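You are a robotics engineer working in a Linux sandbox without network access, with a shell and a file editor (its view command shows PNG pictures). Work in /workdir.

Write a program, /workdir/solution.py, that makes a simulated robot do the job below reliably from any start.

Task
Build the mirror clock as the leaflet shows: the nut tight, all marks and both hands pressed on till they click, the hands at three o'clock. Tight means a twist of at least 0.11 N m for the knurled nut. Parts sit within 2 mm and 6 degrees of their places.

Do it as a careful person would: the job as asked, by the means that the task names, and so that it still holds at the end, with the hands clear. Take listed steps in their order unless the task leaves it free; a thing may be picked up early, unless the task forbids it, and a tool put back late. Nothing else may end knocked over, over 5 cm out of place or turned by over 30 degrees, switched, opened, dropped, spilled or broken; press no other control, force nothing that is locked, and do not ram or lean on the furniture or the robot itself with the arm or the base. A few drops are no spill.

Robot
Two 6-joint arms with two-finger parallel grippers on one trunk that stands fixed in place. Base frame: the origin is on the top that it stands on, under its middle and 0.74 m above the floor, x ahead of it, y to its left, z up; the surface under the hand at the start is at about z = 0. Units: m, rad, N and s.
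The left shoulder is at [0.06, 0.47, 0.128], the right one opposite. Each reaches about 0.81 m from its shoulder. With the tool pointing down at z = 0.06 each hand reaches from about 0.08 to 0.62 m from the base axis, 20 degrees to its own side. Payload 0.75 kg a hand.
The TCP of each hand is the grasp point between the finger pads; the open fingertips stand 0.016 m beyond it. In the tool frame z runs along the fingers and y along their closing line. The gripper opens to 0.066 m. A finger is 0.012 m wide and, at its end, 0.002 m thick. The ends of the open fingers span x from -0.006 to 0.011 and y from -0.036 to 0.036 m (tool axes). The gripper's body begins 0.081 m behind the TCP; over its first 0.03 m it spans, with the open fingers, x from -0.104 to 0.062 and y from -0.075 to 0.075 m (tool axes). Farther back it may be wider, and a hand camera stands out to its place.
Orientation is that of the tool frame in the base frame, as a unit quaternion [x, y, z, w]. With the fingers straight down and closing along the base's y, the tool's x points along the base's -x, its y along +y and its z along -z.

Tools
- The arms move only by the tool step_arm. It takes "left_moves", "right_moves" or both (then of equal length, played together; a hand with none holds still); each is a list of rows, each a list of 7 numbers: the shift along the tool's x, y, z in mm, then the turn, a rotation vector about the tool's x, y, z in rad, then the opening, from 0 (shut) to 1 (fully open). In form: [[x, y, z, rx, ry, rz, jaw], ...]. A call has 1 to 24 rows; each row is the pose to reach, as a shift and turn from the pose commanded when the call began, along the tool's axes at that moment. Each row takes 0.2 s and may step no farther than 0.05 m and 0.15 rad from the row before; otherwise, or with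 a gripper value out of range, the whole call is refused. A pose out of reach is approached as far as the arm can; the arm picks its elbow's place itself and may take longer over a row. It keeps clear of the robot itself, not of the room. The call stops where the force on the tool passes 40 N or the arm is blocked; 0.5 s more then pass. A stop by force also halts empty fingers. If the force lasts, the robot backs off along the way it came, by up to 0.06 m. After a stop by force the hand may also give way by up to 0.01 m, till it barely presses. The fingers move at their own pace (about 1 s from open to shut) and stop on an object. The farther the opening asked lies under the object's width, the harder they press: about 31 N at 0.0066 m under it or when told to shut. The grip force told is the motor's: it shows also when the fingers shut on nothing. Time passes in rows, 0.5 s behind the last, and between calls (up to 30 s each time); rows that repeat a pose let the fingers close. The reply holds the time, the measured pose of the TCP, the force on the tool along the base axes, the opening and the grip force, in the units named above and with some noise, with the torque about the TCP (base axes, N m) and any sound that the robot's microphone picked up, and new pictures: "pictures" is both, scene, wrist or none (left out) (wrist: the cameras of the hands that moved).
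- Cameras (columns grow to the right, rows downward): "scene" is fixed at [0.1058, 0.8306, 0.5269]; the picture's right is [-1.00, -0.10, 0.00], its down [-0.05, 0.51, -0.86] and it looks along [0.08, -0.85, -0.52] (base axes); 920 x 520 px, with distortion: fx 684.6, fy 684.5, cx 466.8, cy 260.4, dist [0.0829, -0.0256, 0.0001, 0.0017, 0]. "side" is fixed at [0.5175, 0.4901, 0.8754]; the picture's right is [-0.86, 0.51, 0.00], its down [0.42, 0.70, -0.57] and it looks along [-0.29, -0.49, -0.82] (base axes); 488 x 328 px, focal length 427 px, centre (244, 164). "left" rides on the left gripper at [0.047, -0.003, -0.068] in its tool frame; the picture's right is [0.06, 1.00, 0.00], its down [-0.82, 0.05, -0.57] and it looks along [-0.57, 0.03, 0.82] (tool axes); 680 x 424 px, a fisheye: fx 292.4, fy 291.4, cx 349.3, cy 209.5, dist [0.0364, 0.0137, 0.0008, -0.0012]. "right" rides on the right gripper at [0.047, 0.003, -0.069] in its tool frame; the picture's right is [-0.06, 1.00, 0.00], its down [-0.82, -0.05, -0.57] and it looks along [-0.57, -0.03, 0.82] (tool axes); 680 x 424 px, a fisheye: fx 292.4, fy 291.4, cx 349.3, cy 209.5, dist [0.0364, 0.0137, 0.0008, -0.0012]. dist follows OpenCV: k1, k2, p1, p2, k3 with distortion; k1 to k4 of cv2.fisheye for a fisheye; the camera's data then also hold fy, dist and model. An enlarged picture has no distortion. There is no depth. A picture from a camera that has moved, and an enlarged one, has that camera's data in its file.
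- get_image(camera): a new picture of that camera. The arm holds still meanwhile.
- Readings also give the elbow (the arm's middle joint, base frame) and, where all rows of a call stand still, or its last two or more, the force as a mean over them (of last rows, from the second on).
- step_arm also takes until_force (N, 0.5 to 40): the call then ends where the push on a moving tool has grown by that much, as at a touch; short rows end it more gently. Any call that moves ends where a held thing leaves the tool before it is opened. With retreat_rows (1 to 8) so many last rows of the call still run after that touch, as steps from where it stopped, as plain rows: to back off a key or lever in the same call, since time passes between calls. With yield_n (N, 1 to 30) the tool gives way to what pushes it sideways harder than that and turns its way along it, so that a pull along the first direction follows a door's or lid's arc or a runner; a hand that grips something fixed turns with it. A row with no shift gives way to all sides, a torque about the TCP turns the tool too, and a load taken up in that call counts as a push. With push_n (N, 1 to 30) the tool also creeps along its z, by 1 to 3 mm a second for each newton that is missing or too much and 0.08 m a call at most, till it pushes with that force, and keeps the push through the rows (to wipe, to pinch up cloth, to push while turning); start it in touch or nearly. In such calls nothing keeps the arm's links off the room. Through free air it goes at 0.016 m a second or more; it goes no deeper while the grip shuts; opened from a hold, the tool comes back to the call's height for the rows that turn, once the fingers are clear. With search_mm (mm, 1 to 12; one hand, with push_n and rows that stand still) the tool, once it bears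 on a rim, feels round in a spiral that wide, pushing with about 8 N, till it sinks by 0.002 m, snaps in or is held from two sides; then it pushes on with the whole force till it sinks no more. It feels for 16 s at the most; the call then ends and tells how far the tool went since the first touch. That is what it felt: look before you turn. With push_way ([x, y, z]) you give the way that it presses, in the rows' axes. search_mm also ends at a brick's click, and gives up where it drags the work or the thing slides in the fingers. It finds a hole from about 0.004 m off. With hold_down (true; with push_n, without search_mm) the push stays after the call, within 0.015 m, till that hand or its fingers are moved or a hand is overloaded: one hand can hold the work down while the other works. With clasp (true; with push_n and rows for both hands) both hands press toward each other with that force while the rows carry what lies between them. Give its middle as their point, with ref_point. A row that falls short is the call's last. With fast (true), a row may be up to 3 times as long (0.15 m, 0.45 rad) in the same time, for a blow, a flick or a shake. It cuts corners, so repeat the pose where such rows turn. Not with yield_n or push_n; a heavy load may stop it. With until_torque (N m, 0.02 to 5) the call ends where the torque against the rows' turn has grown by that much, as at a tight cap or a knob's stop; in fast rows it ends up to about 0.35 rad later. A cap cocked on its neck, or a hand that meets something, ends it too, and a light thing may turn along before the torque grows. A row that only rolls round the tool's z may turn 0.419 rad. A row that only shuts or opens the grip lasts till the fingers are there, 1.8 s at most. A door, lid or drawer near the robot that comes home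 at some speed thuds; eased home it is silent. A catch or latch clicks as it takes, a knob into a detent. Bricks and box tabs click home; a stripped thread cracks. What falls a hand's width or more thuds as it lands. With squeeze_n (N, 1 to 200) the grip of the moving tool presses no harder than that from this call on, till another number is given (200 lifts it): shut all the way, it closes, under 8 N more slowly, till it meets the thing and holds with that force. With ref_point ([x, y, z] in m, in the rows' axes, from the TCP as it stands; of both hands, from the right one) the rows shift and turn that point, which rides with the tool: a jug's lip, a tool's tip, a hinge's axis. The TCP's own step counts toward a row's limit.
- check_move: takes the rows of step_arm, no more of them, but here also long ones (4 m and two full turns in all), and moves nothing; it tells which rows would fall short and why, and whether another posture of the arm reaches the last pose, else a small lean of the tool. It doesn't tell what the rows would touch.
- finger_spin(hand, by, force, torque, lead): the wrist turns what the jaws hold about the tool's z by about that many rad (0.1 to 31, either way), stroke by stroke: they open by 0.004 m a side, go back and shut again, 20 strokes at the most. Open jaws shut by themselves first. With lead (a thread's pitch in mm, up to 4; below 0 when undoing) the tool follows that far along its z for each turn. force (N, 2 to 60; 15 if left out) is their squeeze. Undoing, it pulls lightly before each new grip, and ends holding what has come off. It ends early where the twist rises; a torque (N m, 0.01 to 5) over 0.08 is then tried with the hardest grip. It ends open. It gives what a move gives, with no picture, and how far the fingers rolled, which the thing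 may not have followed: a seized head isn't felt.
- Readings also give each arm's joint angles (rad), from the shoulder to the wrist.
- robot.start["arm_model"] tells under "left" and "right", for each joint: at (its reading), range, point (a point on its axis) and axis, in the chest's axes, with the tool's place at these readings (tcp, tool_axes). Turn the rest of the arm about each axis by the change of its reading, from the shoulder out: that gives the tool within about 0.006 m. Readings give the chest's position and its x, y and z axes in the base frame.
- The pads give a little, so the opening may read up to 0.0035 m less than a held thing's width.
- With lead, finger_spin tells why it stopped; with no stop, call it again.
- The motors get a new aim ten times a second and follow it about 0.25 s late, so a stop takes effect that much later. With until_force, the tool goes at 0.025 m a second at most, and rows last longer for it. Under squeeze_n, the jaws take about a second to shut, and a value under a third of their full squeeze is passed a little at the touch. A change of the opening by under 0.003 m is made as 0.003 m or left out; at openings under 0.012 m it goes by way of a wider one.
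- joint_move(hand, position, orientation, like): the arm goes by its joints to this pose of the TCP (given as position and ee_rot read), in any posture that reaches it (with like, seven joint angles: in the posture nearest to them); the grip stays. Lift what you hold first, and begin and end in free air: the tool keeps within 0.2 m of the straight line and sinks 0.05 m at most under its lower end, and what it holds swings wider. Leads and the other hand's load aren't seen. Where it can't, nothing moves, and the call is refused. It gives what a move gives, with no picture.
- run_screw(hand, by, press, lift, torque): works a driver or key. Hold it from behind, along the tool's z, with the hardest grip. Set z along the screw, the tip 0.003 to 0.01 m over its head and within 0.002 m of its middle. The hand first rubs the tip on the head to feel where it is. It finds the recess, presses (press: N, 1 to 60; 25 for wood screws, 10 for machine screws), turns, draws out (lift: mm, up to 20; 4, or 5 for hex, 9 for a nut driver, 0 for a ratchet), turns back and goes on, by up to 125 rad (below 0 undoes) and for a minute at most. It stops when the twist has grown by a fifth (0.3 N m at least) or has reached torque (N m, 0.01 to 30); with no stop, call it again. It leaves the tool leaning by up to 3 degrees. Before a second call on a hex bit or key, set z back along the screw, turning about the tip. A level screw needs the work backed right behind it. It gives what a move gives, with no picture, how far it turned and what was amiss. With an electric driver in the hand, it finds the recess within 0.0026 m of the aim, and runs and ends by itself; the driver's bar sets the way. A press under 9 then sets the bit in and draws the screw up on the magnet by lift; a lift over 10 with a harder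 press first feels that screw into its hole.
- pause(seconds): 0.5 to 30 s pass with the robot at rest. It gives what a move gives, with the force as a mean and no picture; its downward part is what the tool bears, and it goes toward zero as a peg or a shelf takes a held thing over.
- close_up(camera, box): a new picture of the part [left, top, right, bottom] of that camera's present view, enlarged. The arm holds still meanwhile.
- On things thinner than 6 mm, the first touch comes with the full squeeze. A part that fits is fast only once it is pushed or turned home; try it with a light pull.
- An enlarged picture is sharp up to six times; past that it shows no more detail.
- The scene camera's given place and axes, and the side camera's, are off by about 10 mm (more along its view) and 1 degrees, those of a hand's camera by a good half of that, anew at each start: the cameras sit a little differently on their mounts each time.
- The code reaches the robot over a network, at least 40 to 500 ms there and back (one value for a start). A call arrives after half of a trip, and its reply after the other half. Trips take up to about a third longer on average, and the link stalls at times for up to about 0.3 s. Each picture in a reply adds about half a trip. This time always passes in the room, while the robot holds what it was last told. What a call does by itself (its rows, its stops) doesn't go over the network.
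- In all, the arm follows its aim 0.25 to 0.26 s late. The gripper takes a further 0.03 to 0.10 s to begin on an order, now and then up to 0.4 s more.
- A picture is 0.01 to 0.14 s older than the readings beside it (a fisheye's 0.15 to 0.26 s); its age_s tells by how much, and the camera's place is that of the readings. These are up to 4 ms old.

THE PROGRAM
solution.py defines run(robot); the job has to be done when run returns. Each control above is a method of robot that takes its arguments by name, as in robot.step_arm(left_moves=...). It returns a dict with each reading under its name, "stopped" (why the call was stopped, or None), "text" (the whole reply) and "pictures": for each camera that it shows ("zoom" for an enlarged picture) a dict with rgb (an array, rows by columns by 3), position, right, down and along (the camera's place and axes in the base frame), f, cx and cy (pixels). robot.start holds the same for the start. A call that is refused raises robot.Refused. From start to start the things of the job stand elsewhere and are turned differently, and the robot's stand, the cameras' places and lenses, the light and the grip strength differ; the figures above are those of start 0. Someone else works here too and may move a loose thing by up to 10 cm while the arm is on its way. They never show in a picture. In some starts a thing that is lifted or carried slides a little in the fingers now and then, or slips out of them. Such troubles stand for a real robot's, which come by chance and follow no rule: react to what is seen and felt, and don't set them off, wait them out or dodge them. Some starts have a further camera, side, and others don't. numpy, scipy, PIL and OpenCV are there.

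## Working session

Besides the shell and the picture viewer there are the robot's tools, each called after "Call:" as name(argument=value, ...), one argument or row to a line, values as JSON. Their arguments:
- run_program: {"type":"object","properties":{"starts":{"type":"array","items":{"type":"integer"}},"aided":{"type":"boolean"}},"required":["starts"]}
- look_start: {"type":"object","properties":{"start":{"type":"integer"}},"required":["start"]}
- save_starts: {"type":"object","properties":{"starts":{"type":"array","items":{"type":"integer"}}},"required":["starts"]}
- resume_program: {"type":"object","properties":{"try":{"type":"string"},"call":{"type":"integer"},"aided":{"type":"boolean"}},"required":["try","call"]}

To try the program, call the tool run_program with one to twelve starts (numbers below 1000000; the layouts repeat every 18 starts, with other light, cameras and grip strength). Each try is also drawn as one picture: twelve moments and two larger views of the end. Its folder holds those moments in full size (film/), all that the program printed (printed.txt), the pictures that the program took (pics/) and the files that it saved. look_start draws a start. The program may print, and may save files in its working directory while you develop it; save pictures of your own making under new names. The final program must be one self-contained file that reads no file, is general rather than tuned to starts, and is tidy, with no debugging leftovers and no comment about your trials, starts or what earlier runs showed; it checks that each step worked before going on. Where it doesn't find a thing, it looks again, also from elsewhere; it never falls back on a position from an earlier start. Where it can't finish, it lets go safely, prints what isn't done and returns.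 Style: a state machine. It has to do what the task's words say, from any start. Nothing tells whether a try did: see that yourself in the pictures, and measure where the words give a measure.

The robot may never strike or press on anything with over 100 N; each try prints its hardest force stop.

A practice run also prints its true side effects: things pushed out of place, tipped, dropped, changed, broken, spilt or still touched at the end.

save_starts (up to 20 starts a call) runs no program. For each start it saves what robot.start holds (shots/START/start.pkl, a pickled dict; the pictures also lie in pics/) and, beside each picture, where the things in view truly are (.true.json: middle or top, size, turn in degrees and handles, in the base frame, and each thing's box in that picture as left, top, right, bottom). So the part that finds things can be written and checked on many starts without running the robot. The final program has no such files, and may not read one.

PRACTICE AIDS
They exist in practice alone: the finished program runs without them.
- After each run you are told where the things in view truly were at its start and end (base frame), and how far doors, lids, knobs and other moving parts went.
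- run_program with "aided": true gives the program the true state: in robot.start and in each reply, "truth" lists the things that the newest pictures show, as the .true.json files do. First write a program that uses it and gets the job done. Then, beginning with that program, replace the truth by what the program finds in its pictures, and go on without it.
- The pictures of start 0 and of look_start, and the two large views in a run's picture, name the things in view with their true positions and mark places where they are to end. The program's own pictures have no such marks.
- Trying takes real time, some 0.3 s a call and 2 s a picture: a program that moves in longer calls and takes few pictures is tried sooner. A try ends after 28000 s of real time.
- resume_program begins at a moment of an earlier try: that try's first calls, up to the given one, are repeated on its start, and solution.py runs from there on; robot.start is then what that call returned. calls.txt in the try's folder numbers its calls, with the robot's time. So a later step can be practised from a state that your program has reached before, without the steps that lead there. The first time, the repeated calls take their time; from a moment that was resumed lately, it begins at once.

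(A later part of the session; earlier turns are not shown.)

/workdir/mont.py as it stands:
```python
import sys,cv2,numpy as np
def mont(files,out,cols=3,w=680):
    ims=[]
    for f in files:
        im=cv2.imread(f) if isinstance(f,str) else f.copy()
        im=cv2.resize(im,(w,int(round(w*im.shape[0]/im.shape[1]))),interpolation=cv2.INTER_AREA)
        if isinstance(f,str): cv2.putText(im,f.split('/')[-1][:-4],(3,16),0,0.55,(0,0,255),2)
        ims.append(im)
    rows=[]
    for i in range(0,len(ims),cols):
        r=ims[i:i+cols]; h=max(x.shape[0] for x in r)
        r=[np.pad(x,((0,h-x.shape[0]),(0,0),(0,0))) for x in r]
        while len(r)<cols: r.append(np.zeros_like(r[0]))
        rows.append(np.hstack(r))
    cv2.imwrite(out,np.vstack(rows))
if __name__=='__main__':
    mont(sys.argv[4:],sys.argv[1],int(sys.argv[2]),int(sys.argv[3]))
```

Call:
run_program(
  starts=[91,93,95,97,100,102,103,104,105,106,107,112],
)

```text
start 91: the program ran to its end; ended at 1292 s after 914 calls; force stops 0; side effects: none; picture: runs/042_start91/film.png
truly, at the start (base frame, m): centre rosette middle [0.285, 0.342, 0.011], turned 59.0 degrees; yellow round mark middle [0.165, -0.214, 0.016], turned 111.0 degrees; green round mark middle [0.193, -0.264, 0.016], turned -115.0 degrees; red diamond mark middle [0.22, -0.182, 0.016], turned -39.0 degrees; green round mark middle [0.118, -0.18, 0.016], turned -22.0 degrees; yellow round mark middle [0.121, -0.271, 0.016], turned 161.0 degrees; red diamond mark middle [0.11, -0.225, 0.016], turned -14.0 degrees; yellow round mark middle [0.172, 0.162, 0.016], turned 29.0 degrees; green round mark middle [0.17, 0.22, 0.016], turned 46.0 degrees; red diamond mark middle [0.173, 0.297, 0.016], turned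 -23.0 degrees; green round mark middle [0.067, 0.326, 0.012], turned -46.0 degrees; yellow round mark middle [0.093, 0.249, 0.016], turned 129.0 degrees; red diamond mark middle [0.084, 0.155, 0.016], turned -171.0 degrees; knurled nut middle [0.229, -0.348, 0.013], turned 86.0 degrees; hour hand middle [0.293, 0.155, 0.013], turned -135.0 degrees; minute hand middle [0.308, -0.191, 0.015], turned -147.0 degrees
truly, at the end (base frame, m): centre rosette middle [0.207, -0.015, 0.041], turned 90.0 degrees; yellow round mark middle [0.291, -0.063, 0.039], turned 108.0 degrees; green round mark middle [0.255, -0.099, 0.039], turned -147.0 degrees; red diamond mark middle [0.303, -0.015, 0.039], turned -90.0 degrees; green round mark middle [0.158, -0.099, 0.039], turned -28.0 degrees; yellow round mark middle [0.122, -0.064, 0.039], turned 153.0 degrees; red diamond mark middle [0.207, -0.112, 0.039], turned -90.0 degrees; yellow round mark middle [0.122, 0.033, 0.039], turned 23.0 degrees; green round mark middle [0.255, 0.069, 0.039], turned 50.0 degrees; red diamond mark middle [0.109, -0.015, 0.039], turned 0.0 degrees; green round mark middle [0.158, 0.069, 0.039], turned -38.0 degrees; yellow round mark middle [0.29, 0.034, 0.039], turned 141.0 degrees; red diamond mark middle [0.206, 0.082, 0.039], turned -90.0 degrees; knurled nut middle [0.206, -0.015, 0.05], turned 98.0 degrees; hour hand middle [0.206, -0.039, 0.062], turned -90.0 degrees; minute hand middle [0.242, -0.014, 0.073], turned -89.0 degrees
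rosette, insert: the left arm was stopped (stopped in row 2 (left hand): the held thing left the tool; the commanded pose is now the measured one)
nut, carry: the right arm was stopped (stopped in row 1 (right hand): the held thing left the tool; the commanded pose is now the measured one)
The clock is built.

start 93: the program ran to its end; ended at 1167 s after 838 calls; force stops 0; side effects: none; picture: runs/042_start93/film.png
truly, at the start (base frame, m): centre rosette middle [0.306, 0.305, 0.013], turned -141.0 degrees; yellow round mark middle [0.222, -0.242, 0.016], turned -73.0 degrees; green round mark middle [0.238, -0.29, 0.016], turned 42.0 degrees; red diamond mark middle [0.292, -0.2, 0.016], turned 155.0 degrees; green round mark middle [0.145, -0.185, 0.016], turned 174.0 degrees; yellow round mark middle [0.205, -0.36, 0.012], turned 115.0 degrees; red diamond mark middle [0.127, -0.239, 0.016], turned 63.0 degrees; yellow round mark middle [0.222, 0.162, 0.016], turned 29.0 degrees; green round mark middle [0.225, 0.257, 0.016], turned -64.0 degrees; red diamond mark middle [0.223, 0.314, 0.016], turned -40.0 degrees; green round mark middle [0.15, 0.287, 0.016], turned 140.0 degrees; yellow round mark middle [0.024, 0.186, 0.008], turned -64.0 degrees; red diamond mark middle [0.052, 0.108, 0.008], turned 30.0 degrees; knurled nut middle [0.285, -0.28, 0.013], turned -90.0 degrees; hour hand middle [0.299, 0.163, 0.013], turned 106.0 degrees; minute hand middle [0.346, -0.235, 0.015], turned -170.0 degrees
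truly, at the end (base frame, m): centre rosette middle [0.255, -0.011, 0.041], turned -162.0 degrees; yellow round mark middle [0.339, -0.06, 0.039], turned -73.0 degrees; green round mark middle [0.304, -0.095, 0.039], turned 49.0 degrees; red diamond mark middle [0.352, -0.011, 0.039], turned 180.0 degrees; green round mark middle [0.207, -0.095, 0.039], turned 174.0 degrees; yellow round mark middle [0.171, -0.06, 0.039], turned 98.0 degrees; red diamond mark middle [0.255, -0.108, 0.039], turned 1.0 degrees; yellow round mark middle [0.171, 0.037, 0.039], turned 25.0 degrees; green round mark middle [0.304, 0.073, 0.039], turned -71.0 degrees; red diamond mark middle [0.158, -0.011, 0.039], turned 0.0 degrees; green round mark middle [0.207, 0.073, 0.039], turned 141.0 degrees; yellow round mark middle [0.339, 0.037, 0.039], turned -29.0 degrees; red diamond mark middle [0.255, 0.086, 0.039], turned 90.0 degrees; knurled nut middle [0.255, -0.011, 0.05], turned -88.0 degrees; hour hand middle [0.255, -0.035, 0.062], turned -90.0 degrees; minute hand middle [0.291, -0.011, 0.073], turned -90.0 degrees
The clock is built.

start 95: the program ran to its end; ended at 1192 s after 814 calls; force stops 0; side effects: none; picture: runs/042_start95/film.png
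truly, at the start (base frame, m): centre rosette middle [0.352, 0.383, 0.012], turned -26.0 degrees; yellow round mark middle [0.272, -0.192, 0.016], turned -73.0 degrees; green round mark middle [0.271, -0.244, 0.016], turned -137.0 degrees; red diamond mark middle [0.339, -0.174, 0.016], turned -97.0 degrees; green round mark middle [0.196, -0.13, 0.016], turned 65.0 degrees; yellow round mark middle [0.205, -0.286, 0.016], turned 0.0 degrees; red diamond mark middle [0.215, -0.19, 0.016], turned 12.0 degrees; yellow round mark middle [0.284, 0.189, 0.016], turned -8.0 degrees; green round mark middle [0.29, 0.253, 0.016], turned 34.0 degrees; red diamond mark middle [0.28, 0.334, 0.016], turned -4.0 degrees; green round mark middle [0.166, 0.358, 0.012], turned -150.0 degrees; yellow round mark middle [0.121, 0.293, 0.008], turned -74.0 degrees; red diamond mark middle [0.164, 0.21, 0.011], turned -48.0 degrees; knurled nut middle [0.32, -0.308, 0.009], turned 164.0 degrees; hour hand middle [0.385, 0.239, 0.013], turned 89.0 degrees; minute hand middle [0.414, -0.163, 0.015], turned -161.0 degrees
truly, at the end (base frame, m): centre rosette middle [0.295, 0.051, 0.041], turned -19.0 degrees; yellow round mark middle [0.379, 0.002, 0.039], turned -64.0 degrees; green round mark middle [0.343, -0.033, 0.039], turned -133.0 degrees; red diamond mark middle [0.198, 0.052, 0.039], turned -91.0 degrees; green round mark middle [0.246, -0.032, 0.039], turned 62.0 degrees; yellow round mark middle [0.211, 0.004, 0.039], turned 14.0 degrees; red diamond mark middle [0.294, -0.046, 0.039], turned -1.0 degrees; yellow round mark middle [0.212, 0.101, 0.039], turned -13.0 degrees; green round mark middle [0.345, 0.135, 0.039], turned 28.0 degrees; red diamond mark middle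 [0.392, 0.05, 0.039], turned -1.0 degrees; green round mark middle [0.248, 0.136, 0.039], turned -162.0 degrees; yellow round mark middle [0.38, 0.099, 0.039], turned -50.0 degrees; red diamond mark middle [0.296, 0.148, 0.039], turned -90.0 degrees; knurled nut middle [0.295, 0.051, 0.05], turned -46.0 degrees; hour hand middle [0.295, 0.027, 0.062], turned -90.0 degrees; minute hand middle [0.331, 0.051, 0.073], turned -91.0 degrees
The clock is built.

start 97: the program ran to its end; ended at 1142 s after 975 calls; force stops 0; side effects: none; picture: runs/042_start97/film.png
truly, at the start (base frame, m): centre rosette middle [0.324, 0.349, 0.01], turned 21.0 degrees; yellow round mark middle [0.234, -0.254, 0.016], turned 22.0 degrees; green round mark middle [0.224, -0.302, 0.016], turned -56.0 degrees; red diamond mark middle [0.288, -0.185, 0.016], turned -97.0 degrees; green round mark middle [0.155, -0.213, 0.016], turned 20.0 degrees; yellow round mark middle [0.129, -0.359, 0.012], turned -100.0 degrees; red diamond mark middle [0.12, -0.261, 0.014], turned 96.0 degrees; yellow round mark middle [0.222, 0.162, 0.016], turned 29.0 degrees; green round mark middle [0.204, 0.213, 0.016], turned 71.0 degrees; red diamond mark middle [0.191, 0.317, 0.016], turned -87.0 degrees; green round mark middle [0.156, 0.243, 0.016], turned 133.0 degrees; yellow round mark middle [0.015, 0.129, 0.008], turned 120.0 degrees; red diamond mark middle [0.133, 0.16, 0.016], turned -169.0 degrees; knurled nut middle [0.313, -0.312, 0.013], turned -155.0 degrees; hour hand middle [0.3, 0.18, 0.013], turned -41.0 degrees; minute hand middle [0.388, -0.211, 0.015], turned -135.0 degrees
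truly, at the end (base frame, m): centre rosette middle [0.253, -0.021, 0.041], turned -127.0 degrees; yellow round mark middle [0.168, -0.069, 0.039], turned 33.0 degrees; green round mark middle [0.3, -0.106, 0.039], turned -49.0 degrees; red diamond mark middle [0.35, -0.023, 0.039], turned -90.0 degrees; green round mark middle [0.203, -0.105, 0.039], turned 14.0 degrees; yellow round mark middle [0.336, -0.071, 0.039], turned 62.0 degrees; red diamond mark middle [0.252, -0.119, 0.039], turned -1.0 degrees; yellow round mark middle [0.169, 0.028, 0.039], turned 22.0 degrees; green round mark middle [0.302, 0.062, 0.039], turned 70.0 degrees; red diamond mark middle [0.156, -0.021, 0.039], turned -90.0 degrees; green round mark middle [0.205, 0.063, 0.039], turned 117.0 degrees; yellow round mark middle [0.337, 0.026, 0.039], turned 125.0 degrees; red diamond mark middle [0.254, 0.075, 0.039], turned 179.0 degrees; knurled nut middle [0.253, -0.022, 0.05], turned -140.0 degrees; hour hand middle [0.252, -0.045, 0.062], turned -91.0 degrees; minute hand middle [0.289, -0.022, 0.073], turned -91.0 degrees
yellow mark at 5, pick: the fingers did not close on the part
The clock is built.

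start 100: the program ran to its end; ended at 1091 s after 791 calls; force stops 0; side effects: none; picture: runs/042_start100/film.png
truly, at the start (base frame, m): centre rosette middle [0.311, 0.328, 0.013], turned 13.0 degrees; yellow round mark middle [0.222, -0.242, 0.016], turned -73.0 degrees; green round mark middle [0.218, -0.342, 0.016], turned 86.0 degrees; red diamond mark middle [0.28, -0.212, 0.016], turned -90.0 degrees; green round mark middle [0.156, -0.185, 0.016], turned 61.0 degrees; yellow round mark middle [0.126, -0.317, 0.016], turned -103.0 degrees; red diamond mark middle [0.165, -0.24, 0.016], turned 12.0 degrees; yellow round mark middle [0.222, 0.162, 0.016], turned 29.0 degrees; green round mark middle [0.22, 0.22, 0.016], turned 46.0 degrees; red diamond mark middle [0.189, 0.289, 0.016], turned 65.0 degrees; green round mark middle [0.136, 0.291, 0.016], turned -76.0 degrees; yellow round mark middle [0.021, 0.196, 0.008], turned 86.0 degrees; red diamond mark middle [0.064, 0.115, 0.008], turned -113.0 degrees; knurled nut middle [0.285, -0.28, 0.013], turned -90.0 degrees; hour hand middle [0.261, 0.162, 0.013], turned 87.0 degrees; minute hand middle [0.381, -0.241, 0.015], turned -168.0 degrees
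truly, at the end (base frame, m): centre rosette middle [0.253, -0.016, 0.041], turned -17.0 degrees; yellow round mark middle [0.338, -0.064, 0.039], turned -73.0 degrees; green round mark middle [0.302, -0.1, 0.039], turned -118.0 degrees; red diamond mark middle [0.35, -0.015, 0.039], turned -90.0 degrees; green round mark middle [0.205, -0.101, 0.039], turned 64.0 degrees; yellow round mark middle [0.17, -0.066, 0.039], turned -94.0 degrees; red diamond mark middle [0.254, -0.113, 0.039], turned 0.0 degrees; yellow round mark middle [0.169, 0.031, 0.039], turned -11.0 degrees; green round mark middle [0.301, 0.068, 0.039], turned 50.0 degrees; red diamond mark middle [0.156, -0.017, 0.039], turned 91.0 degrees; green round mark middle [0.204, 0.067, 0.039], turned -73.0 degrees; yellow round mark middle [0.337, 0.033, 0.039], turned 119.0 degrees; red diamond mark middle [0.252, 0.081, 0.039], turned -180.0 degrees; knurled nut middle [0.253, -0.016, 0.05], turned -77.0 degrees; hour hand middle [0.253, -0.04, 0.062], turned -90.0 degrees; minute hand middle [0.289, -0.014, 0.073], turned -86.0 degrees
The clock is built.

start 102: the program ran to its end; ended at 1194 s after 866 calls; force stops 0; side effects: none; picture: runs/042_start102/film.png
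truly, at the start (base frame, m): centre rosette middle [0.289, 0.242, 0.013], turned -156.0 degrees; yellow round mark middle [0.197, -0.231, 0.016], turned -20.0 degrees; green round mark middle [0.204, -0.302, 0.016], turned 37.0 degrees; red diamond mark middle [0.22, -0.182, 0.016], turned -39.0 degrees; green round mark middle [0.135, -0.162, 0.016], turned -161.0 degrees; yellow round mark middle [0.127, -0.332, 0.016], turned -167.0 degrees; red diamond mark middle [0.078, -0.273, 0.016], turned -139.0 degrees; yellow round mark middle [0.172, 0.162, 0.016], turned 29.0 degrees; green round mark middle [0.17, 0.22, 0.016], turned 46.0 degrees; red diamond mark middle [0.17, 0.28, 0.016], turned 63.0 degrees; green round mark middle [0.15, 0.329, 0.016], turned 48.0 degrees; yellow round mark middle [0.091, 0.235, 0.016], turned -153.0 degrees; red diamond mark middle [0.104, 0.169, 0.016], turned -18.0 degrees; knurled nut middle [0.245, -0.347, 0.013], turned -174.0 degrees; hour hand middle [0.292, 0.159, 0.013], turned 175.0 degrees; minute hand middle [0.294, -0.207, 0.015], turned 41.0 degrees
truly, at the end (base frame, m): centre rosette middle [0.205, -0.019, 0.041], turned 162.0 degrees; yellow round mark middle [0.289, -0.068, 0.039], turned -18.0 degrees; green round mark middle [0.254, -0.103, 0.039], turned 41.0 degrees; red diamond mark middle [0.302, -0.019, 0.039], turned -89.0 degrees; green round mark middle [0.157, -0.103, 0.039], turned -166.0 degrees; yellow round mark middle [0.121, -0.068, 0.039], turned -157.0 degrees; red diamond mark middle [0.205, -0.116, 0.039], turned -179.0 degrees; yellow round mark middle [0.121, 0.029, 0.039], turned 28.0 degrees; green round mark middle [0.253, 0.065, 0.039], turned 51.0 degrees; red diamond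 mark middle [0.108, -0.019, 0.039], turned 90.0 degrees; green round mark middle [0.156, 0.065, 0.039], turned 39.0 degrees; yellow round mark middle [0.289, 0.029, 0.039], turned -152.0 degrees; red diamond mark middle [0.205, 0.078, 0.039], turned -1.0 degrees; knurled nut middle [0.205, -0.019, 0.05], turned -171.0 degrees; hour hand middle [0.205, -0.043, 0.062], turned -91.0 degrees; minute hand middle [0.241, -0.016, 0.073], turned -85.0 degrees
The clock is built.

start 103: the program ran to its end; ended at 1059 s after 814 calls; force stops 0; side effects: none; picture: runs/042_start103/film.png
truly, at the start (base frame, m): centre rosette middle [0.421, 0.207, 0.013], turned 165.0 degrees; yellow round mark middle [0.271, -0.256, 0.016], turned -11.0 degrees; green round mark middle [0.283, -0.323, 0.016], turned -78.0 degrees; red diamond mark middle [0.341, -0.215, 0.016], turned 94.0 degrees; green round mark middle [0.218, -0.23, 0.016], turned -22.0 degrees; yellow round mark middle [0.232, -0.317, 0.016], turned -38.0 degrees; red diamond mark middle [0.167, -0.277, 0.013], turned 5.0 degrees; yellow round mark middle [0.272, 0.112, 0.016], turned 29.0 degrees; green round mark middle [0.252, 0.182, 0.016], turned -79.0 degrees; red diamond mark middle [0.275, 0.262, 0.016], turned 175.0 degrees; green round mark middle [0.211, 0.216, 0.016], turned -8.0 degrees; yellow round mark middle [0.086, 0.149, 0.008], turned -173.0 degrees; red diamond mark middle [0.157, 0.054, 0.008], turned -105.0 degrees; knurled nut middle [0.348, -0.293, 0.013], turned 54.0 degrees; hour hand middle [0.41, 0.12, 0.013], turned -42.0 degrees; minute hand middle [0.396, -0.285, 0.015], turned -170.0 degrees
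truly, at the end (base frame, m): centre rosette middle [0.303, -0.066, 0.041], turned -163.0 degrees; yellow round mark middle [0.387, -0.115, 0.039], turned -47.0 degrees; green round mark middle [0.351, -0.15, 0.039], turned -95.0 degrees; red diamond mark middle [0.4, -0.067, 0.039], turned 89.0 degrees; green round mark middle [0.254, -0.149, 0.039], turned -17.0 degrees; yellow round mark middle [0.219, -0.113, 0.039], turned -28.0 degrees; red diamond mark middle [0.302, -0.163, 0.039], turned -91.0 degrees; yellow round mark middle [0.388, -0.018, 0.039], turned 39.0 degrees; green round mark middle [0.353, 0.018, 0.039], turned -69.0 degrees; red diamond mark middle [0.206, -0.065, 0.039], turned 180.0 degrees; green round mark middle [0.256, 0.019, 0.039], turned -5.0 degrees; yellow round mark middle [0.22, -0.016, 0.039], turned -162.0 degrees; red diamond mark middle [0.304, 0.031, 0.039], turned -91.0 degrees; knurled nut middle [0.303, -0.066, 0.05], turned 61.0 degrees; hour hand middle [0.303, -0.09, 0.062], turned -91.0 degrees; minute hand middle [0.339, -0.066, 0.073], turned -91.0 degrees
The clock is built.

start 104: the program ran to its end; ended at 1161 s after 882 calls; force stops 0; side effects: none; picture: runs/042_start104/film.png
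truly, at the start (base frame, m): centre rosette middle [0.437, 0.287, 0.013], turned -27.0 degrees; yellow round mark middle [0.272, -0.192, 0.016], turned -73.0 degrees; green round mark middle [0.269, -0.279, 0.016], turned 116.0 degrees; red diamond mark middle [0.32, -0.132, 0.016], turned -39.0 degrees; green round mark middle [0.224, -0.118, 0.016], turned -105.0 degrees; yellow round mark middle [0.162, -0.266, 0.011], turned 90.0 degrees; red diamond mark middle [0.215, -0.19, 0.016], turned 12.0 degrees; yellow round mark middle [0.254, 0.227, 0.016], turned 161.0 degrees; green round mark middle [0.27, 0.27, 0.016], turned 46.0 degrees; red diamond mark middle [0.274, 0.379, 0.016], turned -125.0 degrees; green round mark middle [0.203, 0.444, 0.008], turned 9.0 degrees; yellow round mark middle [0.136, 0.219, 0.008], turned 27.0 degrees; red diamond mark middle [0.203, 0.199, 0.016], turned -100.0 degrees; knurled nut middle [0.355, -0.271, 0.013], turned 104.0 degrees; hour hand middle [0.358, 0.241, 0.013], turned 70.0 degrees; minute hand middle [0.422, -0.137, 0.015], turned 48.0 degrees
truly, at the end (base frame, m): centre rosette middle [0.307, 0.039, 0.041], turned -89.0 degrees; yellow round mark middle [0.393, -0.009, 0.039], turned -66.0 degrees; green round mark middle [0.358, -0.045, 0.039], turned 119.0 degrees; red diamond mark middle [0.211, 0.037, 0.039], turned 1.0 degrees; green round mark middle [0.261, -0.046, 0.039], turned -99.0 degrees; yellow round mark middle [0.225, -0.011, 0.039], turned -38.0 degrees; red diamond mark middle [0.309, -0.059, 0.039], turned 1.0 degrees; yellow round mark middle [0.224, 0.086, 0.039], turned 153.0 degrees; green round mark middle [0.356, 0.123, 0.039], turned 39.0 degrees; red diamond mark middle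 [0.405, 0.039, 0.039], turned -180.0 degrees; green round mark middle [0.259, 0.122, 0.039], turned -23.0 degrees; yellow round mark middle [0.392, 0.088, 0.039], turned 43.0 degrees; red diamond mark middle [0.307, 0.135, 0.039], turned -89.0 degrees; knurled nut middle [0.308, 0.038, 0.05], turned 128.0 degrees; hour hand middle [0.308, 0.014, 0.062], turned -90.0 degrees; minute hand middle [0.344, 0.039, 0.073], turned -89.0 degrees
The clock is built.

start 105: the program ran to its end; ended at 1000 s after 776 calls; force stops 0; side effects: none; picture: runs/042_start105/film.png
truly, at the start (base frame, m): centre rosette middle [0.405, 0.161, 0.013], turned -23.0 degrees; yellow round mark middle [0.21, -0.271, 0.016], turned -169.0 degrees; green round mark middle [0.217, -0.317, 0.016], turned -165.0 degrees; red diamond mark middle [0.27, -0.182, 0.016], turned -39.0 degrees; green round mark middle [0.134, -0.19, 0.016], turned -116.0 degrees; yellow round mark middle [0.168, -0.3, 0.016], turned -5.0 degrees; red diamond mark middle [0.165, -0.24, 0.016], turned 12.0 degrees; yellow round mark middle [0.222, 0.162, 0.016], turned 29.0 degrees; green round mark middle [0.198, 0.208, 0.016], turned 4.0 degrees; red diamond mark middle [0.22, 0.28, 0.016], turned 63.0 degrees; green round mark middle [0.17, 0.317, 0.016], turned -91.0 degrees; yellow round mark middle [0.009, 0.163, 0.008], turned -157.0 degrees; red diamond mark middle [0.165, 0.16, 0.016], turned 114.0 degrees; knurled nut middle [0.275, -0.264, 0.013], turned -49.0 degrees; hour hand middle [0.308, 0.19, 0.013], turned 70.0 degrees; minute hand middle [0.346, -0.235, 0.015], turned -170.0 degrees
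truly, at the end (base frame, m): centre rosette middle [0.252, -0.021, 0.041], turned 17.0 degrees; yellow round mark middle [0.336, -0.07, 0.039], turned -165.0 degrees; green round mark middle [0.3, -0.106, 0.039], turned -164.0 degrees; red diamond mark middle [0.349, -0.022, 0.039], turned -91.0 degrees; green round mark middle [0.203, -0.105, 0.039], turned -118.0 degrees; yellow round mark middle [0.168, -0.069, 0.039], turned 0.0 degrees; red diamond mark middle [0.252, -0.118, 0.039], turned 0.0 degrees; yellow round mark middle [0.168, 0.028, 0.039], turned 32.0 degrees; green round mark middle [0.301, 0.062, 0.039], turned 5.0 degrees; red diamond mark middle [0.155, -0.021, 0.039], turned 89.0 degrees; green round mark middle [0.204, 0.063, 0.039], turned -104.0 degrees; yellow round mark middle [0.336, 0.027, 0.039], turned -125.0 degrees; red diamond mark middle [0.253, 0.076, 0.039], turned 179.0 degrees; knurled nut middle [0.252, -0.021, 0.05], turned -37.0 degrees; hour hand middle [0.252, -0.045, 0.062], turned -91.0 degrees; minute hand middle [0.288, -0.022, 0.073], turned -91.0 degrees
The clock is built.

start 106: the program ran to its end; ended at 1621 s after 1010 calls; force stops 0; side effects: none; picture: runs/042_start106/film.png
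truly, at the start (base frame, m): centre rosette middle [0.399, 0.217, 0.013], turned 97.0 degrees; yellow round mark middle [0.22, -0.204, 0.016], turned 18.0 degrees; green round mark middle [0.192, -0.306, 0.016], turned -130.0 degrees; red diamond mark middle [0.286, -0.177, 0.016], turned 71.0 degrees; green round mark middle [0.163, -0.164, 0.016], turned 7.0 degrees; yellow round mark middle [0.145, -0.291, 0.016], turned 123.0 degrees; red diamond mark middle [0.132, -0.215, 0.016], turned 40.0 degrees; yellow round mark middle [0.222, 0.162, 0.016], turned 29.0 degrees; green round mark middle [0.22, 0.22, 0.016], turned 46.0 degrees; red diamond mark middle [0.185, 0.351, 0.01], turned 3.0 degrees; green round mark middle [0.054, 0.232, 0.008], turned 148.0 degrees; yellow round mark middle [0.162, 0.222, 0.016], turned 97.0 degrees; red diamond mark middle [0.042, 0.124, 0.008], turned 72.0 degrees; knurled nut middle [0.263, -0.257, 0.013], turned 14.0 degrees; hour hand middle [0.328, 0.198, 0.013], turned 99.0 degrees; minute hand middle [0.346, -0.235, 0.015], turned -170.0 degrees
truly, at the end (base frame, m): centre rosette middle [0.251, -0.03, 0.041], turned 91.0 degrees; yellow round mark middle [0.168, -0.078, 0.039], turned 26.0 degrees; green round mark middle [0.204, -0.113, 0.039], turned -121.0 degrees; red diamond mark middle [0.349, -0.029, 0.039], turned 90.0 degrees; green round mark middle [0.301, -0.113, 0.039], turned -7.0 degrees; yellow round mark middle [0.336, -0.078, 0.039], turned 117.0 degrees; red diamond mark middle [0.252, -0.126, 0.039], turned 0.0 degrees; yellow round mark middle [0.168, 0.019, 0.039], turned 16.0 degrees; green round mark middle [0.203, 0.055, 0.039], turned 39.0 degrees; red diamond mark middle [0.155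, -0.029, 0.039], turned 180.0 degrees; green round mark middle [0.3, 0.055, 0.039], turned 171.0 degrees; yellow round mark middle [0.336, 0.019, 0.039], turned 103.0 degrees; red diamond mark middle [0.252, 0.068, 0.039], turned 90.0 degrees; knurled nut middle [0.252, -0.029, 0.05], turned 25.0 degrees; hour hand middle [0.252, -0.053, 0.062], turned -90.0 degrees; minute hand middle [0.288, -0.029, 0.073], turned -90.0 degrees
The clock is built.

start 107: the program ran to its end; ended at 991 s after 761 calls; force stops 0; side effects: none; picture: runs/042_start107/film.png
truly, at the start (base frame, m): centre rosette middle [0.336, 0.301, 0.013], turned -123.0 degrees; yellow round mark middle [0.219, -0.256, 0.016], turned -154.0 degrees; green round mark middle [0.224, -0.347, 0.016], turned 157.0 degrees; red diamond mark middle [0.281, -0.218, 0.016], turned -92.0 degrees; green round mark middle [0.149, -0.159, 0.016], turned 59.0 degrees; yellow round mark middle [0.137, -0.319, 0.016], turned -121.0 degrees; red diamond mark middle [0.145, -0.241, 0.016], turned -177.0 degrees; yellow round mark middle [0.222, 0.162, 0.016], turned 29.0 degrees; green round mark middle [0.22, 0.22, 0.016], turned 46.0 degrees; red diamond mark middle [0.21, 0.29, 0.016], turned 87.0 degrees; green round mark middle [0.165, 0.325, 0.016], turned 94.0 degrees; yellow round mark middle [0.153, 0.212, 0.016], turned 154.0 degrees; red diamond mark middle [0.165, 0.16, 0.016], turned 114.0 degrees; knurled nut middle [0.292, -0.343, 0.013], turned -7.0 degrees; hour hand middle [0.351, 0.195, 0.013], turned 22.0 degrees; minute hand middle [0.346, -0.246, 0.015], turned 138.0 degrees
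truly, at the end (base frame, m): centre rosette middle [0.253, -0.018, 0.041], turned -163.0 degrees; yellow round mark middle [0.337, -0.067, 0.039], turned -152.0 degrees; green round mark middle [0.301, -0.102, 0.039], turned 162.0 degrees; red diamond mark middle [0.351, -0.019, 0.039], turned -91.0 degrees; green round mark middle [0.204, -0.101, 0.039], turned 61.0 degrees; yellow round mark middle [0.169, -0.065, 0.039], turned -125.0 degrees; red diamond mark middle [0.253, -0.115, 0.039], turned 179.0 degrees; yellow round mark middle [0.17, 0.032, 0.039], turned 40.0 degrees; green round mark middle [0.303, 0.066, 0.039], turned 48.0 degrees; red diamond mark middle [0.157, -0.017, 0.039], turned 90.0 degrees; green round mark middle [0.206, 0.067, 0.039], turned 34.0 degrees; yellow round mark middle [0.338, 0.03, 0.039], turned 164.0 degrees; red diamond mark middle [0.255, 0.079, 0.039], turned 179.0 degrees; knurled nut middle [0.254, -0.018, 0.05], turned 23.0 degrees; hour hand middle [0.254, -0.042, 0.062], turned -90.0 degrees; minute hand middle [0.29, -0.018, 0.073], turned -90.0 degrees
The clock is built.

start 112: the program ran to its end; ended at 1071 s after 895 calls; force stops 0; side effects: none; picture: runs/042_start112/film.png
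truly, at the start (base frame, m): centre rosette middle [0.403, 0.262, 0.013], turned 17.0 degrees; yellow round mark middle [0.272, -0.292, 0.016], turned -73.0 degrees; green round mark middle [0.274, -0.352, 0.016], turned -56.0 degrees; red diamond mark middle [0.32, -0.232, 0.016], turned -39.0 degrees; green round mark middle [0.246, -0.235, 0.016], turned -163.0 degrees; yellow round mark middle [0.202, -0.351, 0.016], turned -22.0 degrees; red diamond mark middle [0.154, -0.277, 0.01], turned 100.0 degrees; yellow round mark middle [0.272, 0.112, 0.016], turned 29.0 degrees; green round mark middle [0.262, 0.215, 0.016], turned -163.0 degrees; red diamond mark middle [0.277, 0.289, 0.013], turned 74.0 degrees; green round mark middle [0.185, 0.239, 0.016], turned -43.0 degrees; yellow round mark middle [0.06, 0.162, 0.008], turned 127.0 degrees; red diamond mark middle [0.057, 0.071, 0.008], turned -61.0 degrees; knurled nut middle [0.381, -0.365, 0.013], turned -31.0 degrees; hour hand middle [0.404, 0.153, 0.013], turned 29.0 degrees; minute hand middle [0.415, -0.286, 0.015], turned -164.0 degrees
truly, at the end (base frame, m): centre rosette middle [0.302, -0.062, 0.041], turned -20.0 degrees; yellow round mark middle [0.386, -0.111, 0.039], turned -72.0 degrees; green round mark middle [0.35, -0.147, 0.039], turned -45.0 degrees; red diamond mark middle [0.399, -0.063, 0.039], turned 0.0 degrees; green round mark middle [0.253, -0.146, 0.039], turned -159.0 degrees; yellow round mark middle [0.218, -0.111, 0.039], turned -7.0 degrees; red diamond mark middle [0.302, -0.159, 0.039], turned -180.0 degrees; yellow round mark middle [0.386, -0.014, 0.039], turned 50.0 degrees; green round mark middle [0.351, 0.021, 0.039], turned -157.0 degrees; red diamond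 mark middle [0.303, 0.035, 0.039], turned 0.0 degrees; green round mark middle [0.254, 0.022, 0.039], turned -49.0 degrees; yellow round mark middle [0.218, -0.014, 0.039], turned 140.0 degrees; red diamond mark middle [0.205, -0.062, 0.039], turned 0.0 degrees; knurled nut middle [0.302, -0.062, 0.05], turned 0.0 degrees; hour hand middle [0.302, -0.086, 0.062], turned -91.0 degrees; minute hand middle [0.338, -0.062, 0.073], turned -89.0 degrees
red mark at 9, pick: the fingers did not close on the part
rosette, carry: the left arm was stopped (stopped in row 17 (left hand): the held thing left the tool; the commanded pose is now the measured one)
The clock is built.
```

```bash
cd /workdir; for s in 100 102; do echo == $s; tail -48 runs/042_start$s/calls.txt | cut -c1-100 | paste - - - ; ls runs/042_start$s/pics/*.png | tail -12 | xargs -n1 basename | paste -s; done
```

```text
== 100
744 1024.6 s close_up	745 1029.3 s step_arm	746 1030.4 s pause
747 1030.6 s get_image	748 1030.9 s close_up	749 1032.6 s step_arm
750 1033.8 s step_arm	751 1034.8 s step_arm	752 1036.0 s step_arm
753 1037.1 s step_arm	754 1038.4 s step_arm	755 1039.7 s step_arm
756 1043.1 s step_arm	757 1044.2 s pause	758 1044.4 s get_image
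759 1044.9 s close_up	760 1046.2 s step_arm	761 1047.2 s step_arm
762 1048.3 s step_arm	763 1049.6 s step_arm	764 1050.7 s step_arm
765 1051.8 s step_arm	766 1053.0 s step_arm	767 1054.2 s pause
768 1054.4 s get_image	769 1054.8 s close_up	770 1058.0 s step_arm
771 1059.3 s step_arm	772 1060.6 s step_arm	773 1061.7 s step_arm
774 1062.9 s step_arm	775 1066.3 s step_arm	776 1067.5 s pause
777 1067.6 s get_image	778 1068.1 s close_up	779 1071.6 s step_arm
780 1073.3 s step_arm	781 1074.4 s step_arm	782 1075.5 s step_arm
783 1076.8 s step_arm	784 1078.0 s step_arm	785 1079.4 s step_arm
786 1080.7 s step_arm	787 1084.1 s step_arm	788 1085.2 s pause
789 1085.4 s get_image	790 1085.9 s close_up	791 1090.9 s step_arm
800_right.png	801_zoom.png	804_right.png	805_zoom.png	815_right.png	816_zoom.png	825_right.png	826_zoom.png	834_right.png	835_zoom.png	847_right.png	848_zoom.png
== 102
819 1125.8 s step_arm	820 1126.9 s step_arm	821 1128.0 s step_arm
822 1129.3 s step_arm	823 1130.8 s step_arm	824 1136.4 s step_arm
825 1137.3 s step_arm	826 1138.5 s pause	827 1138.8 s get_image
828 1139.3 s close_up	829 1141.5 s step_arm	830 1142.7 s pause
831 1142.9 s get_image	832 1143.3 s close_up	833 1144.7 s step_arm
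834 1145.8 s step_arm	835 1146.9 s step_arm	836 1148.3 s step_arm
837 1149.6 s step_arm	838 1150.8 s pause	839 1151.0 s get_image
840 1151.6 s close_up	841 1153.9 s step_arm	842 1155.3 s step_arm
843 1156.6 s step_arm	844 1157.7 s step_arm	845 1159.0 s step_arm
846 1163.0 s step_arm	847 1164.2 s pause	848 1164.5 s get_image
849 1165.0 s close_up	850 1169.0 s step_arm	851 1170.7 s step_arm
852 1171.8 s step_arm	853 1172.9 s step_arm	854 1174.2 s step_arm
855 1175.6 s step_arm	856 1176.9 s step_arm	857 1178.2 s step_arm
858 1179.6 s step_arm	859 1180.9 s step_arm	860 1182.2 s step_arm
861 1183.4 s step_arm	862 1187.2 s step_arm	863 1188.4 s pause
864 1188.7 s get_image	865 1189.2 s close_up	866 1194.4 s step_arm
875_right.png	876_zoom.png	887_right.png	888_zoom.png	892_right.png	893_zoom.png	900_right.png	901_zoom.png	909_right.png	910_zoom.png	925_right.png	926_zoom.png
```

```bash
cd /workdir; a=runs/042_start100/pics; b=runs/042_start102/pics; python3 mont.py /tmp/m.png 4 420 $a/816_zoom.png $a/826_zoom.png $a/835_zoom.png $a/848_zoom.png $b/893_zoom.png $b/901_zoom.png $b/910_zoom.png $b/926_zoom.png $a/825_right.png $a/834_right.png $b/900_right.png $b/909_right.png; cat o_min.py o_press.py; ls runs | sed 's/_start.*//' | uniq -c | paste -s
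```

```text
ONLY=lambda s:s.kind is MINUTE_HAND
LIMIT=420

_press=Job.press
def press(s):
    if s.seat.kind is MINUTE_HAND:
        arm=s.arm; top=apply(s.dial@s.seat.place,s.seat.kind.height*UP)
        hands=pose(rot_z(arm.chain.bearing(top)),top)@LEANS
        k=cheapest(arm,hands,s.relief().cost(arm,lifted(hands,.003),hand_points(0)),0)
        s.goal=hands[k]; say('PRESSPOSE',_P(s.goal))
    return _press(s)
Job.press=press
      1 002	      1 003	      3 004	      4 005	      2 006	      1 007	      1 008	      2 009	      6 010	      2 011	      2 012	     12 013	      1 014	      4 015	     12 016	      8 017	     12 018	     12 019	      6 020	      9 021	      1 022	     12 023	     12 024	     10 025	     12 026	     12 027	      8 028	     12 029	      1 030	      1 031	      1 032	      1 033	      1 034	      1 035	      1 036	     12 037	     12 038	      8 039	     12 040	     10 041	     12 042
```

View /tmp/m.png

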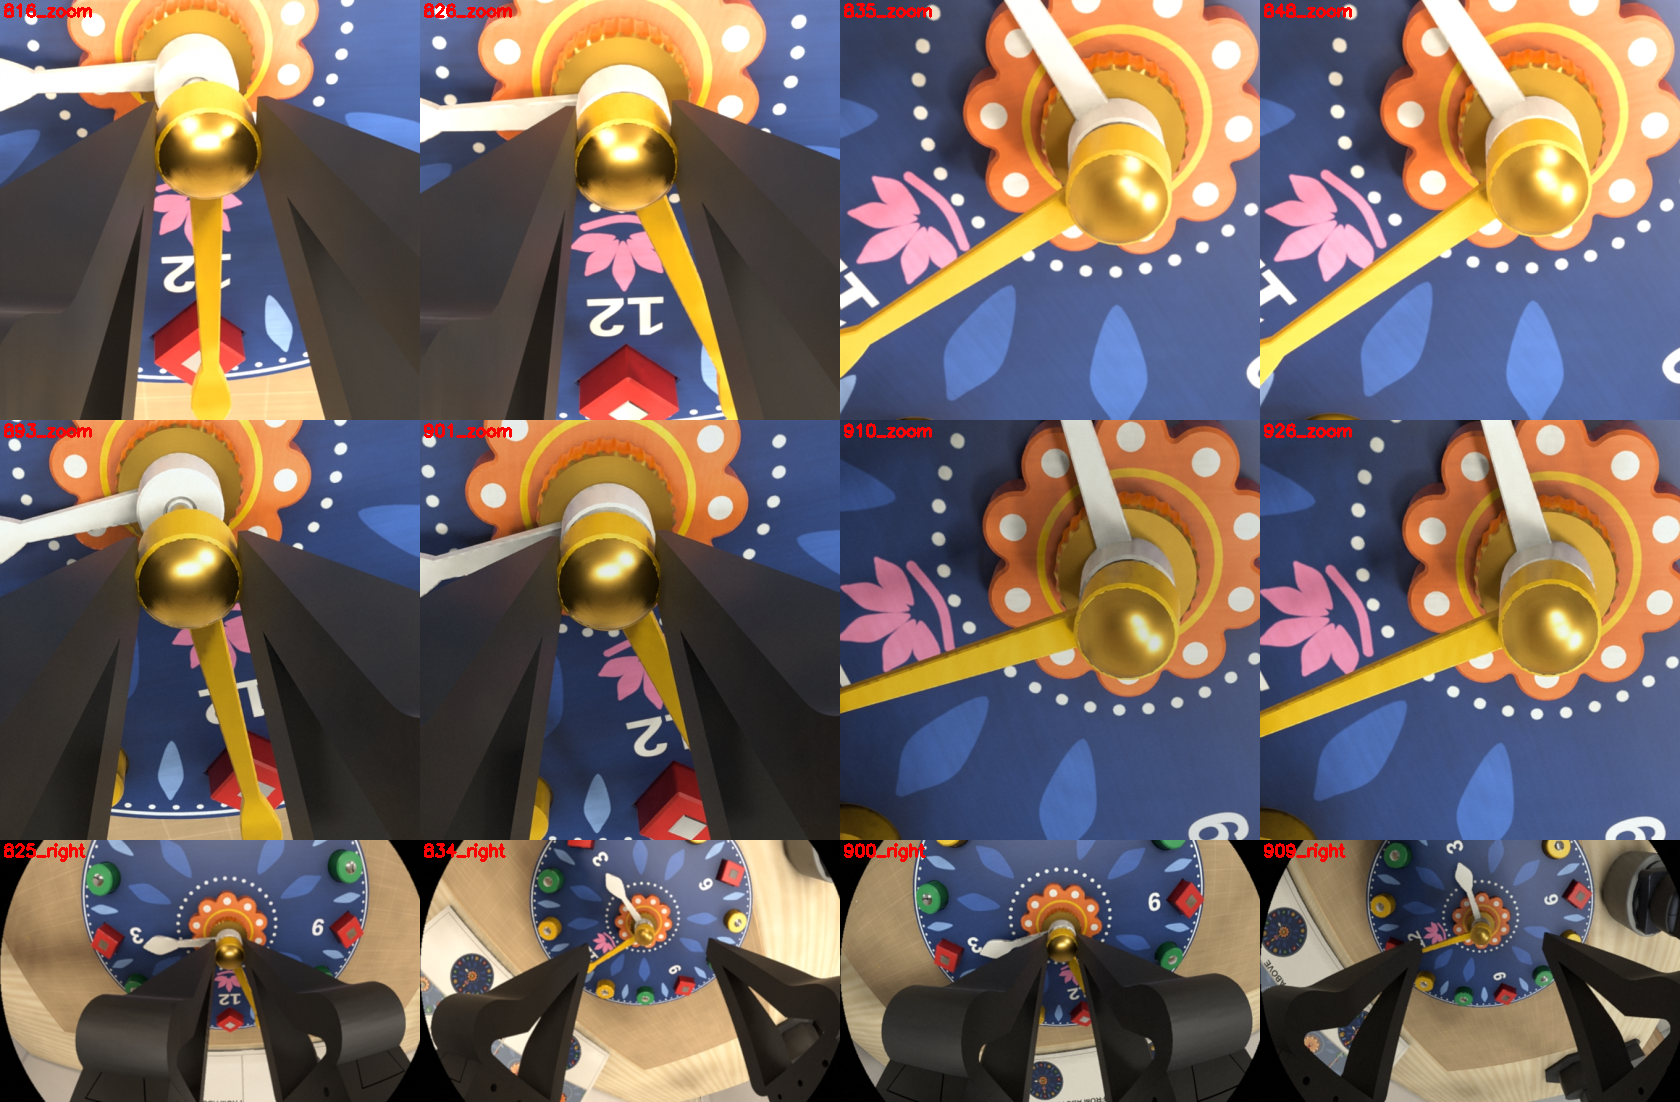

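```bash
cd /workdir; grep -v '^  \[' runs/041_start61/log.txt | tail -32 | cut -c1-170; cat devjob.py | head -80
```

```text
held [-0.4, 0.2, -3.4] t4.9 y0.5
seating [258.3, -12.1, 71.3] t4.8 y-0.5
== insert r minute hand t617 call549 w1690
   settled off [-0.6, 0.5, -0.5, 3.9, 2.3, 4.5]
   bear 3 off [0.7, -0.7, 0.5, -12.1, -1.3, 3.6]
dial [257.9, -11.9, 36.7] t0.1 y-0.1
measure minute hand s0.90 [257.7, -12.1, 69.1] t0.9 y0.2 guess-off [-0.2, -0.0, 0.3, -2.3, 10.8, 0.3]
held [-0.6, 0.2, -3.2] t4.3 y0.5
   bear 2 off [0.6, -0.2, 0.2, -4.6, 3.9, 2.0]
   bear 3 off [0.5, -0.2, 0.2, -0.7, 3.9, 2.0]
   bear 0 off [0.0, 0.1, 0.3, -0.0, -0.1, -0.1]
== check r minute hand t632 call562 w1740
dial [257.8, -11.9, 36.1] t0.0 y-0.0
measure minute hand s0.79 [257.4, -11.7, 69.1] t2.4 y1.0 guess-off [-0.4, 0.2, 1.4, 7.9, 40.7, 18.4]
seated [-0.4, 0.2, 1.4] t2.4 y1.1

== press r minute hand t634 call566 w1750
   settled off [0.8, 0.8, 1.0, 13.3, -15.1, -3.4]
   bear 4 off [-0.9, -1.4, 0.2, -8.3, -0.6, 5.4]
   bear 9 off [-0.5, -1.0, -0.1, -4.4, -2.7, 5.3]
   bear 14 off [-0.7, -1.0, -0.3, -6.2, -8.7, 9.5]
   bear 18 off [-0.7, -1.2, -1.1, -6.2, -10.7, 9.6]
   bear 0 off [-0.7, -0.9, -0.6, -0.4, -0.7, 1.4]
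== check r minute hand t650 call576 w1787
dial [258.2, -11.7, 36.2] t0.0 y-0.0
measure minute hand s0.92 [258.0, -11.3, 67.1] t0.6 y2.9 guess-off [-0.2, 0.4, -0.5, 9.2, -0.0, 50.4]
seated [-0.2, 0.4, -0.5] t0.5 y2.9

== choose r minute hand t653 call580 w1798
== finish r minute hand t653 call580 w1798
The clock is built.
t659 calls 581 pics 112

# ---- tracing (not part of the final program)
import functools as _ft, os as _os
_T0=_tm.time()
def _P(T):
    if T is None: return None
    return f"{mm(T[:3,3]).tolist()} t{np.degrees(tilt_of(T)):.1f} y{np.degrees(yaw_of(T)):.1f}"
def _wrap(owner,name,after=None,before=None):
    f=getattr(owner,name) if owner else globals()[name]
    @_ft.wraps(f)
    def g(*a,**k):
        if before: say(before(*a,**k))
        try: r=f(*a,**k)
        except Exception as e:
            if before and name in _STATES: say('!!',name,repr(e)[:200])
            if name in _STATES and not isinstance(e,Trouble): say(_tb.format_exc())
            raise
        if after: say(after(r,*a,**k))
        return r
    if owner: setattr(owner,name,g)
    else: globals()[name]=g
_STATES='calibrate survey choose look fetch pick carry set_down insert press screw straighten check recover find_dial give_up finish'.split()
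for _n in _STATES: _wrap(Job,_n,before=(lambda n:lambda s:f"== {n} {s.arm.side[0]} {s.seat.name if s.seat else ''} t{s.robot.t:.0f} call{s.robot.n} w{_tm.time()-_T0:.0f}"+(f" at {mm(s.thing.place).tolist()}" if n=='look' else ''))(_n))
_wrap(Job,'glance',after=lambda r,s:'glance '+' '.join(f"{b.colour[0]}{len(b.kinds)}{np.round(b.place[:2]*1000).astype(int).tolist()}" for b in r).replace(', ',',')+f' things {len(s.things)}')
_wrap(Job,'see_dial',after=lambda r,s:f'dial {_P(s.dial)}')
_wrap(Job,'measure',after=lambda r,s,kind,g,l:f'measure {kind.name} s{r[1]:.2f} {_P(r[0])} guess-off {mm(untwist(inv(g[0])@r[0])).tolist()}')
_wrap(Job,'inspect',after=lambda r,s:f'held {_P(s.held)}')
_wrap(Job,'measure_seated',after=lambda r,s,*h:f'seated {_P(r)}')
_wrap(Calibration,'agrees',after=lambda r,s:f'cal max {np.abs(s.misses(s.x)).max():.1f} views {[len(v) for v in s.views.values()]} dial {_P(s.dial)} '+' '.join(str(mm(a.errors).tolist()) for a in s.arms))
_wrap(None,'recognise',after=lambda r,*a:f'recognise {r[0].name if r[0] else None} s{r[2]:.2f} {_P(r[1])}')
_wrap(None,'plan_grasp',after=lambda r,arm,rel,dial,seat,part,*a:'  no grasp' if r[0] is None else f'  grasp {arm.side[0]} c{r[2]:.1f} {_P(r[0])} head{arm.chain.heading(r[0]):.2f} w{r[1]} held {_P(inv(r[0])@part)}')
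_wrap(None,'plan_seating',after=lambda r,*a:f'seating {_P(r)}')
_wrap(None,'plan_spot',after=lambda r,arm,rel,kind,held,*a:f'spot {_P(r)} part {_P(r@held)}')
_wrap(Arm,'bear',after=lambda r,s,g,f,**k:f'   bear {f} off {mm(-s.miss(g)).tolist()}')
_wrap(Arm,'settle',after=lambda r,s,g,*a:f'   settled off {mm(-s.miss(g)).tolist()}')
_wrap(Arm,'roll',after=lambda r,s,*a,**k:f"   roll q5 {s.q[5]} torque {s.robot.last[s.side+'_torque']}")
_run0=run
_print=print
def print(*a,file=None,**k):
    if file is None and str(a[0]).startswith(('Not done','The clock','t','Traceback')) or file is None and 'Error' in str(a[0]): _print(*[str(x)[:600] for x in a])
    _print(*a,file=_LOG)
def _main(robot):
    job=Job(robot)
    if ONLY: job.todo=[s for s in job.todo if ONLY(s)]
    job.run(); print(f't{robot.t:.0f} calls {robot.n} pics {robot.npic}')
run=guarded(_main)
_wrap(Arm,'torque_after',after=lambda r,s,a:f'torque {r:.3f}')
_wrap(Job,'tighten',after=lambda r,s,h:f'tighten {r:.3f}')
def _truth(s):
    t=s.robot.truth
    if not t: return ''
    t=t['things'] if isinstance(t,dict) else t
    return 'TRUE '+' '.join(f"{x['name']} {x['yaw']}" for x in t if 'nut' in x['name'] or 'rosette' in x['name'])
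_wrap(Job,'look_at_seat',after=lambda r,s,*a:_truth(s))
_wrap(Job,'wind_back',after=lambda r,s,*a:_truth(s))
```

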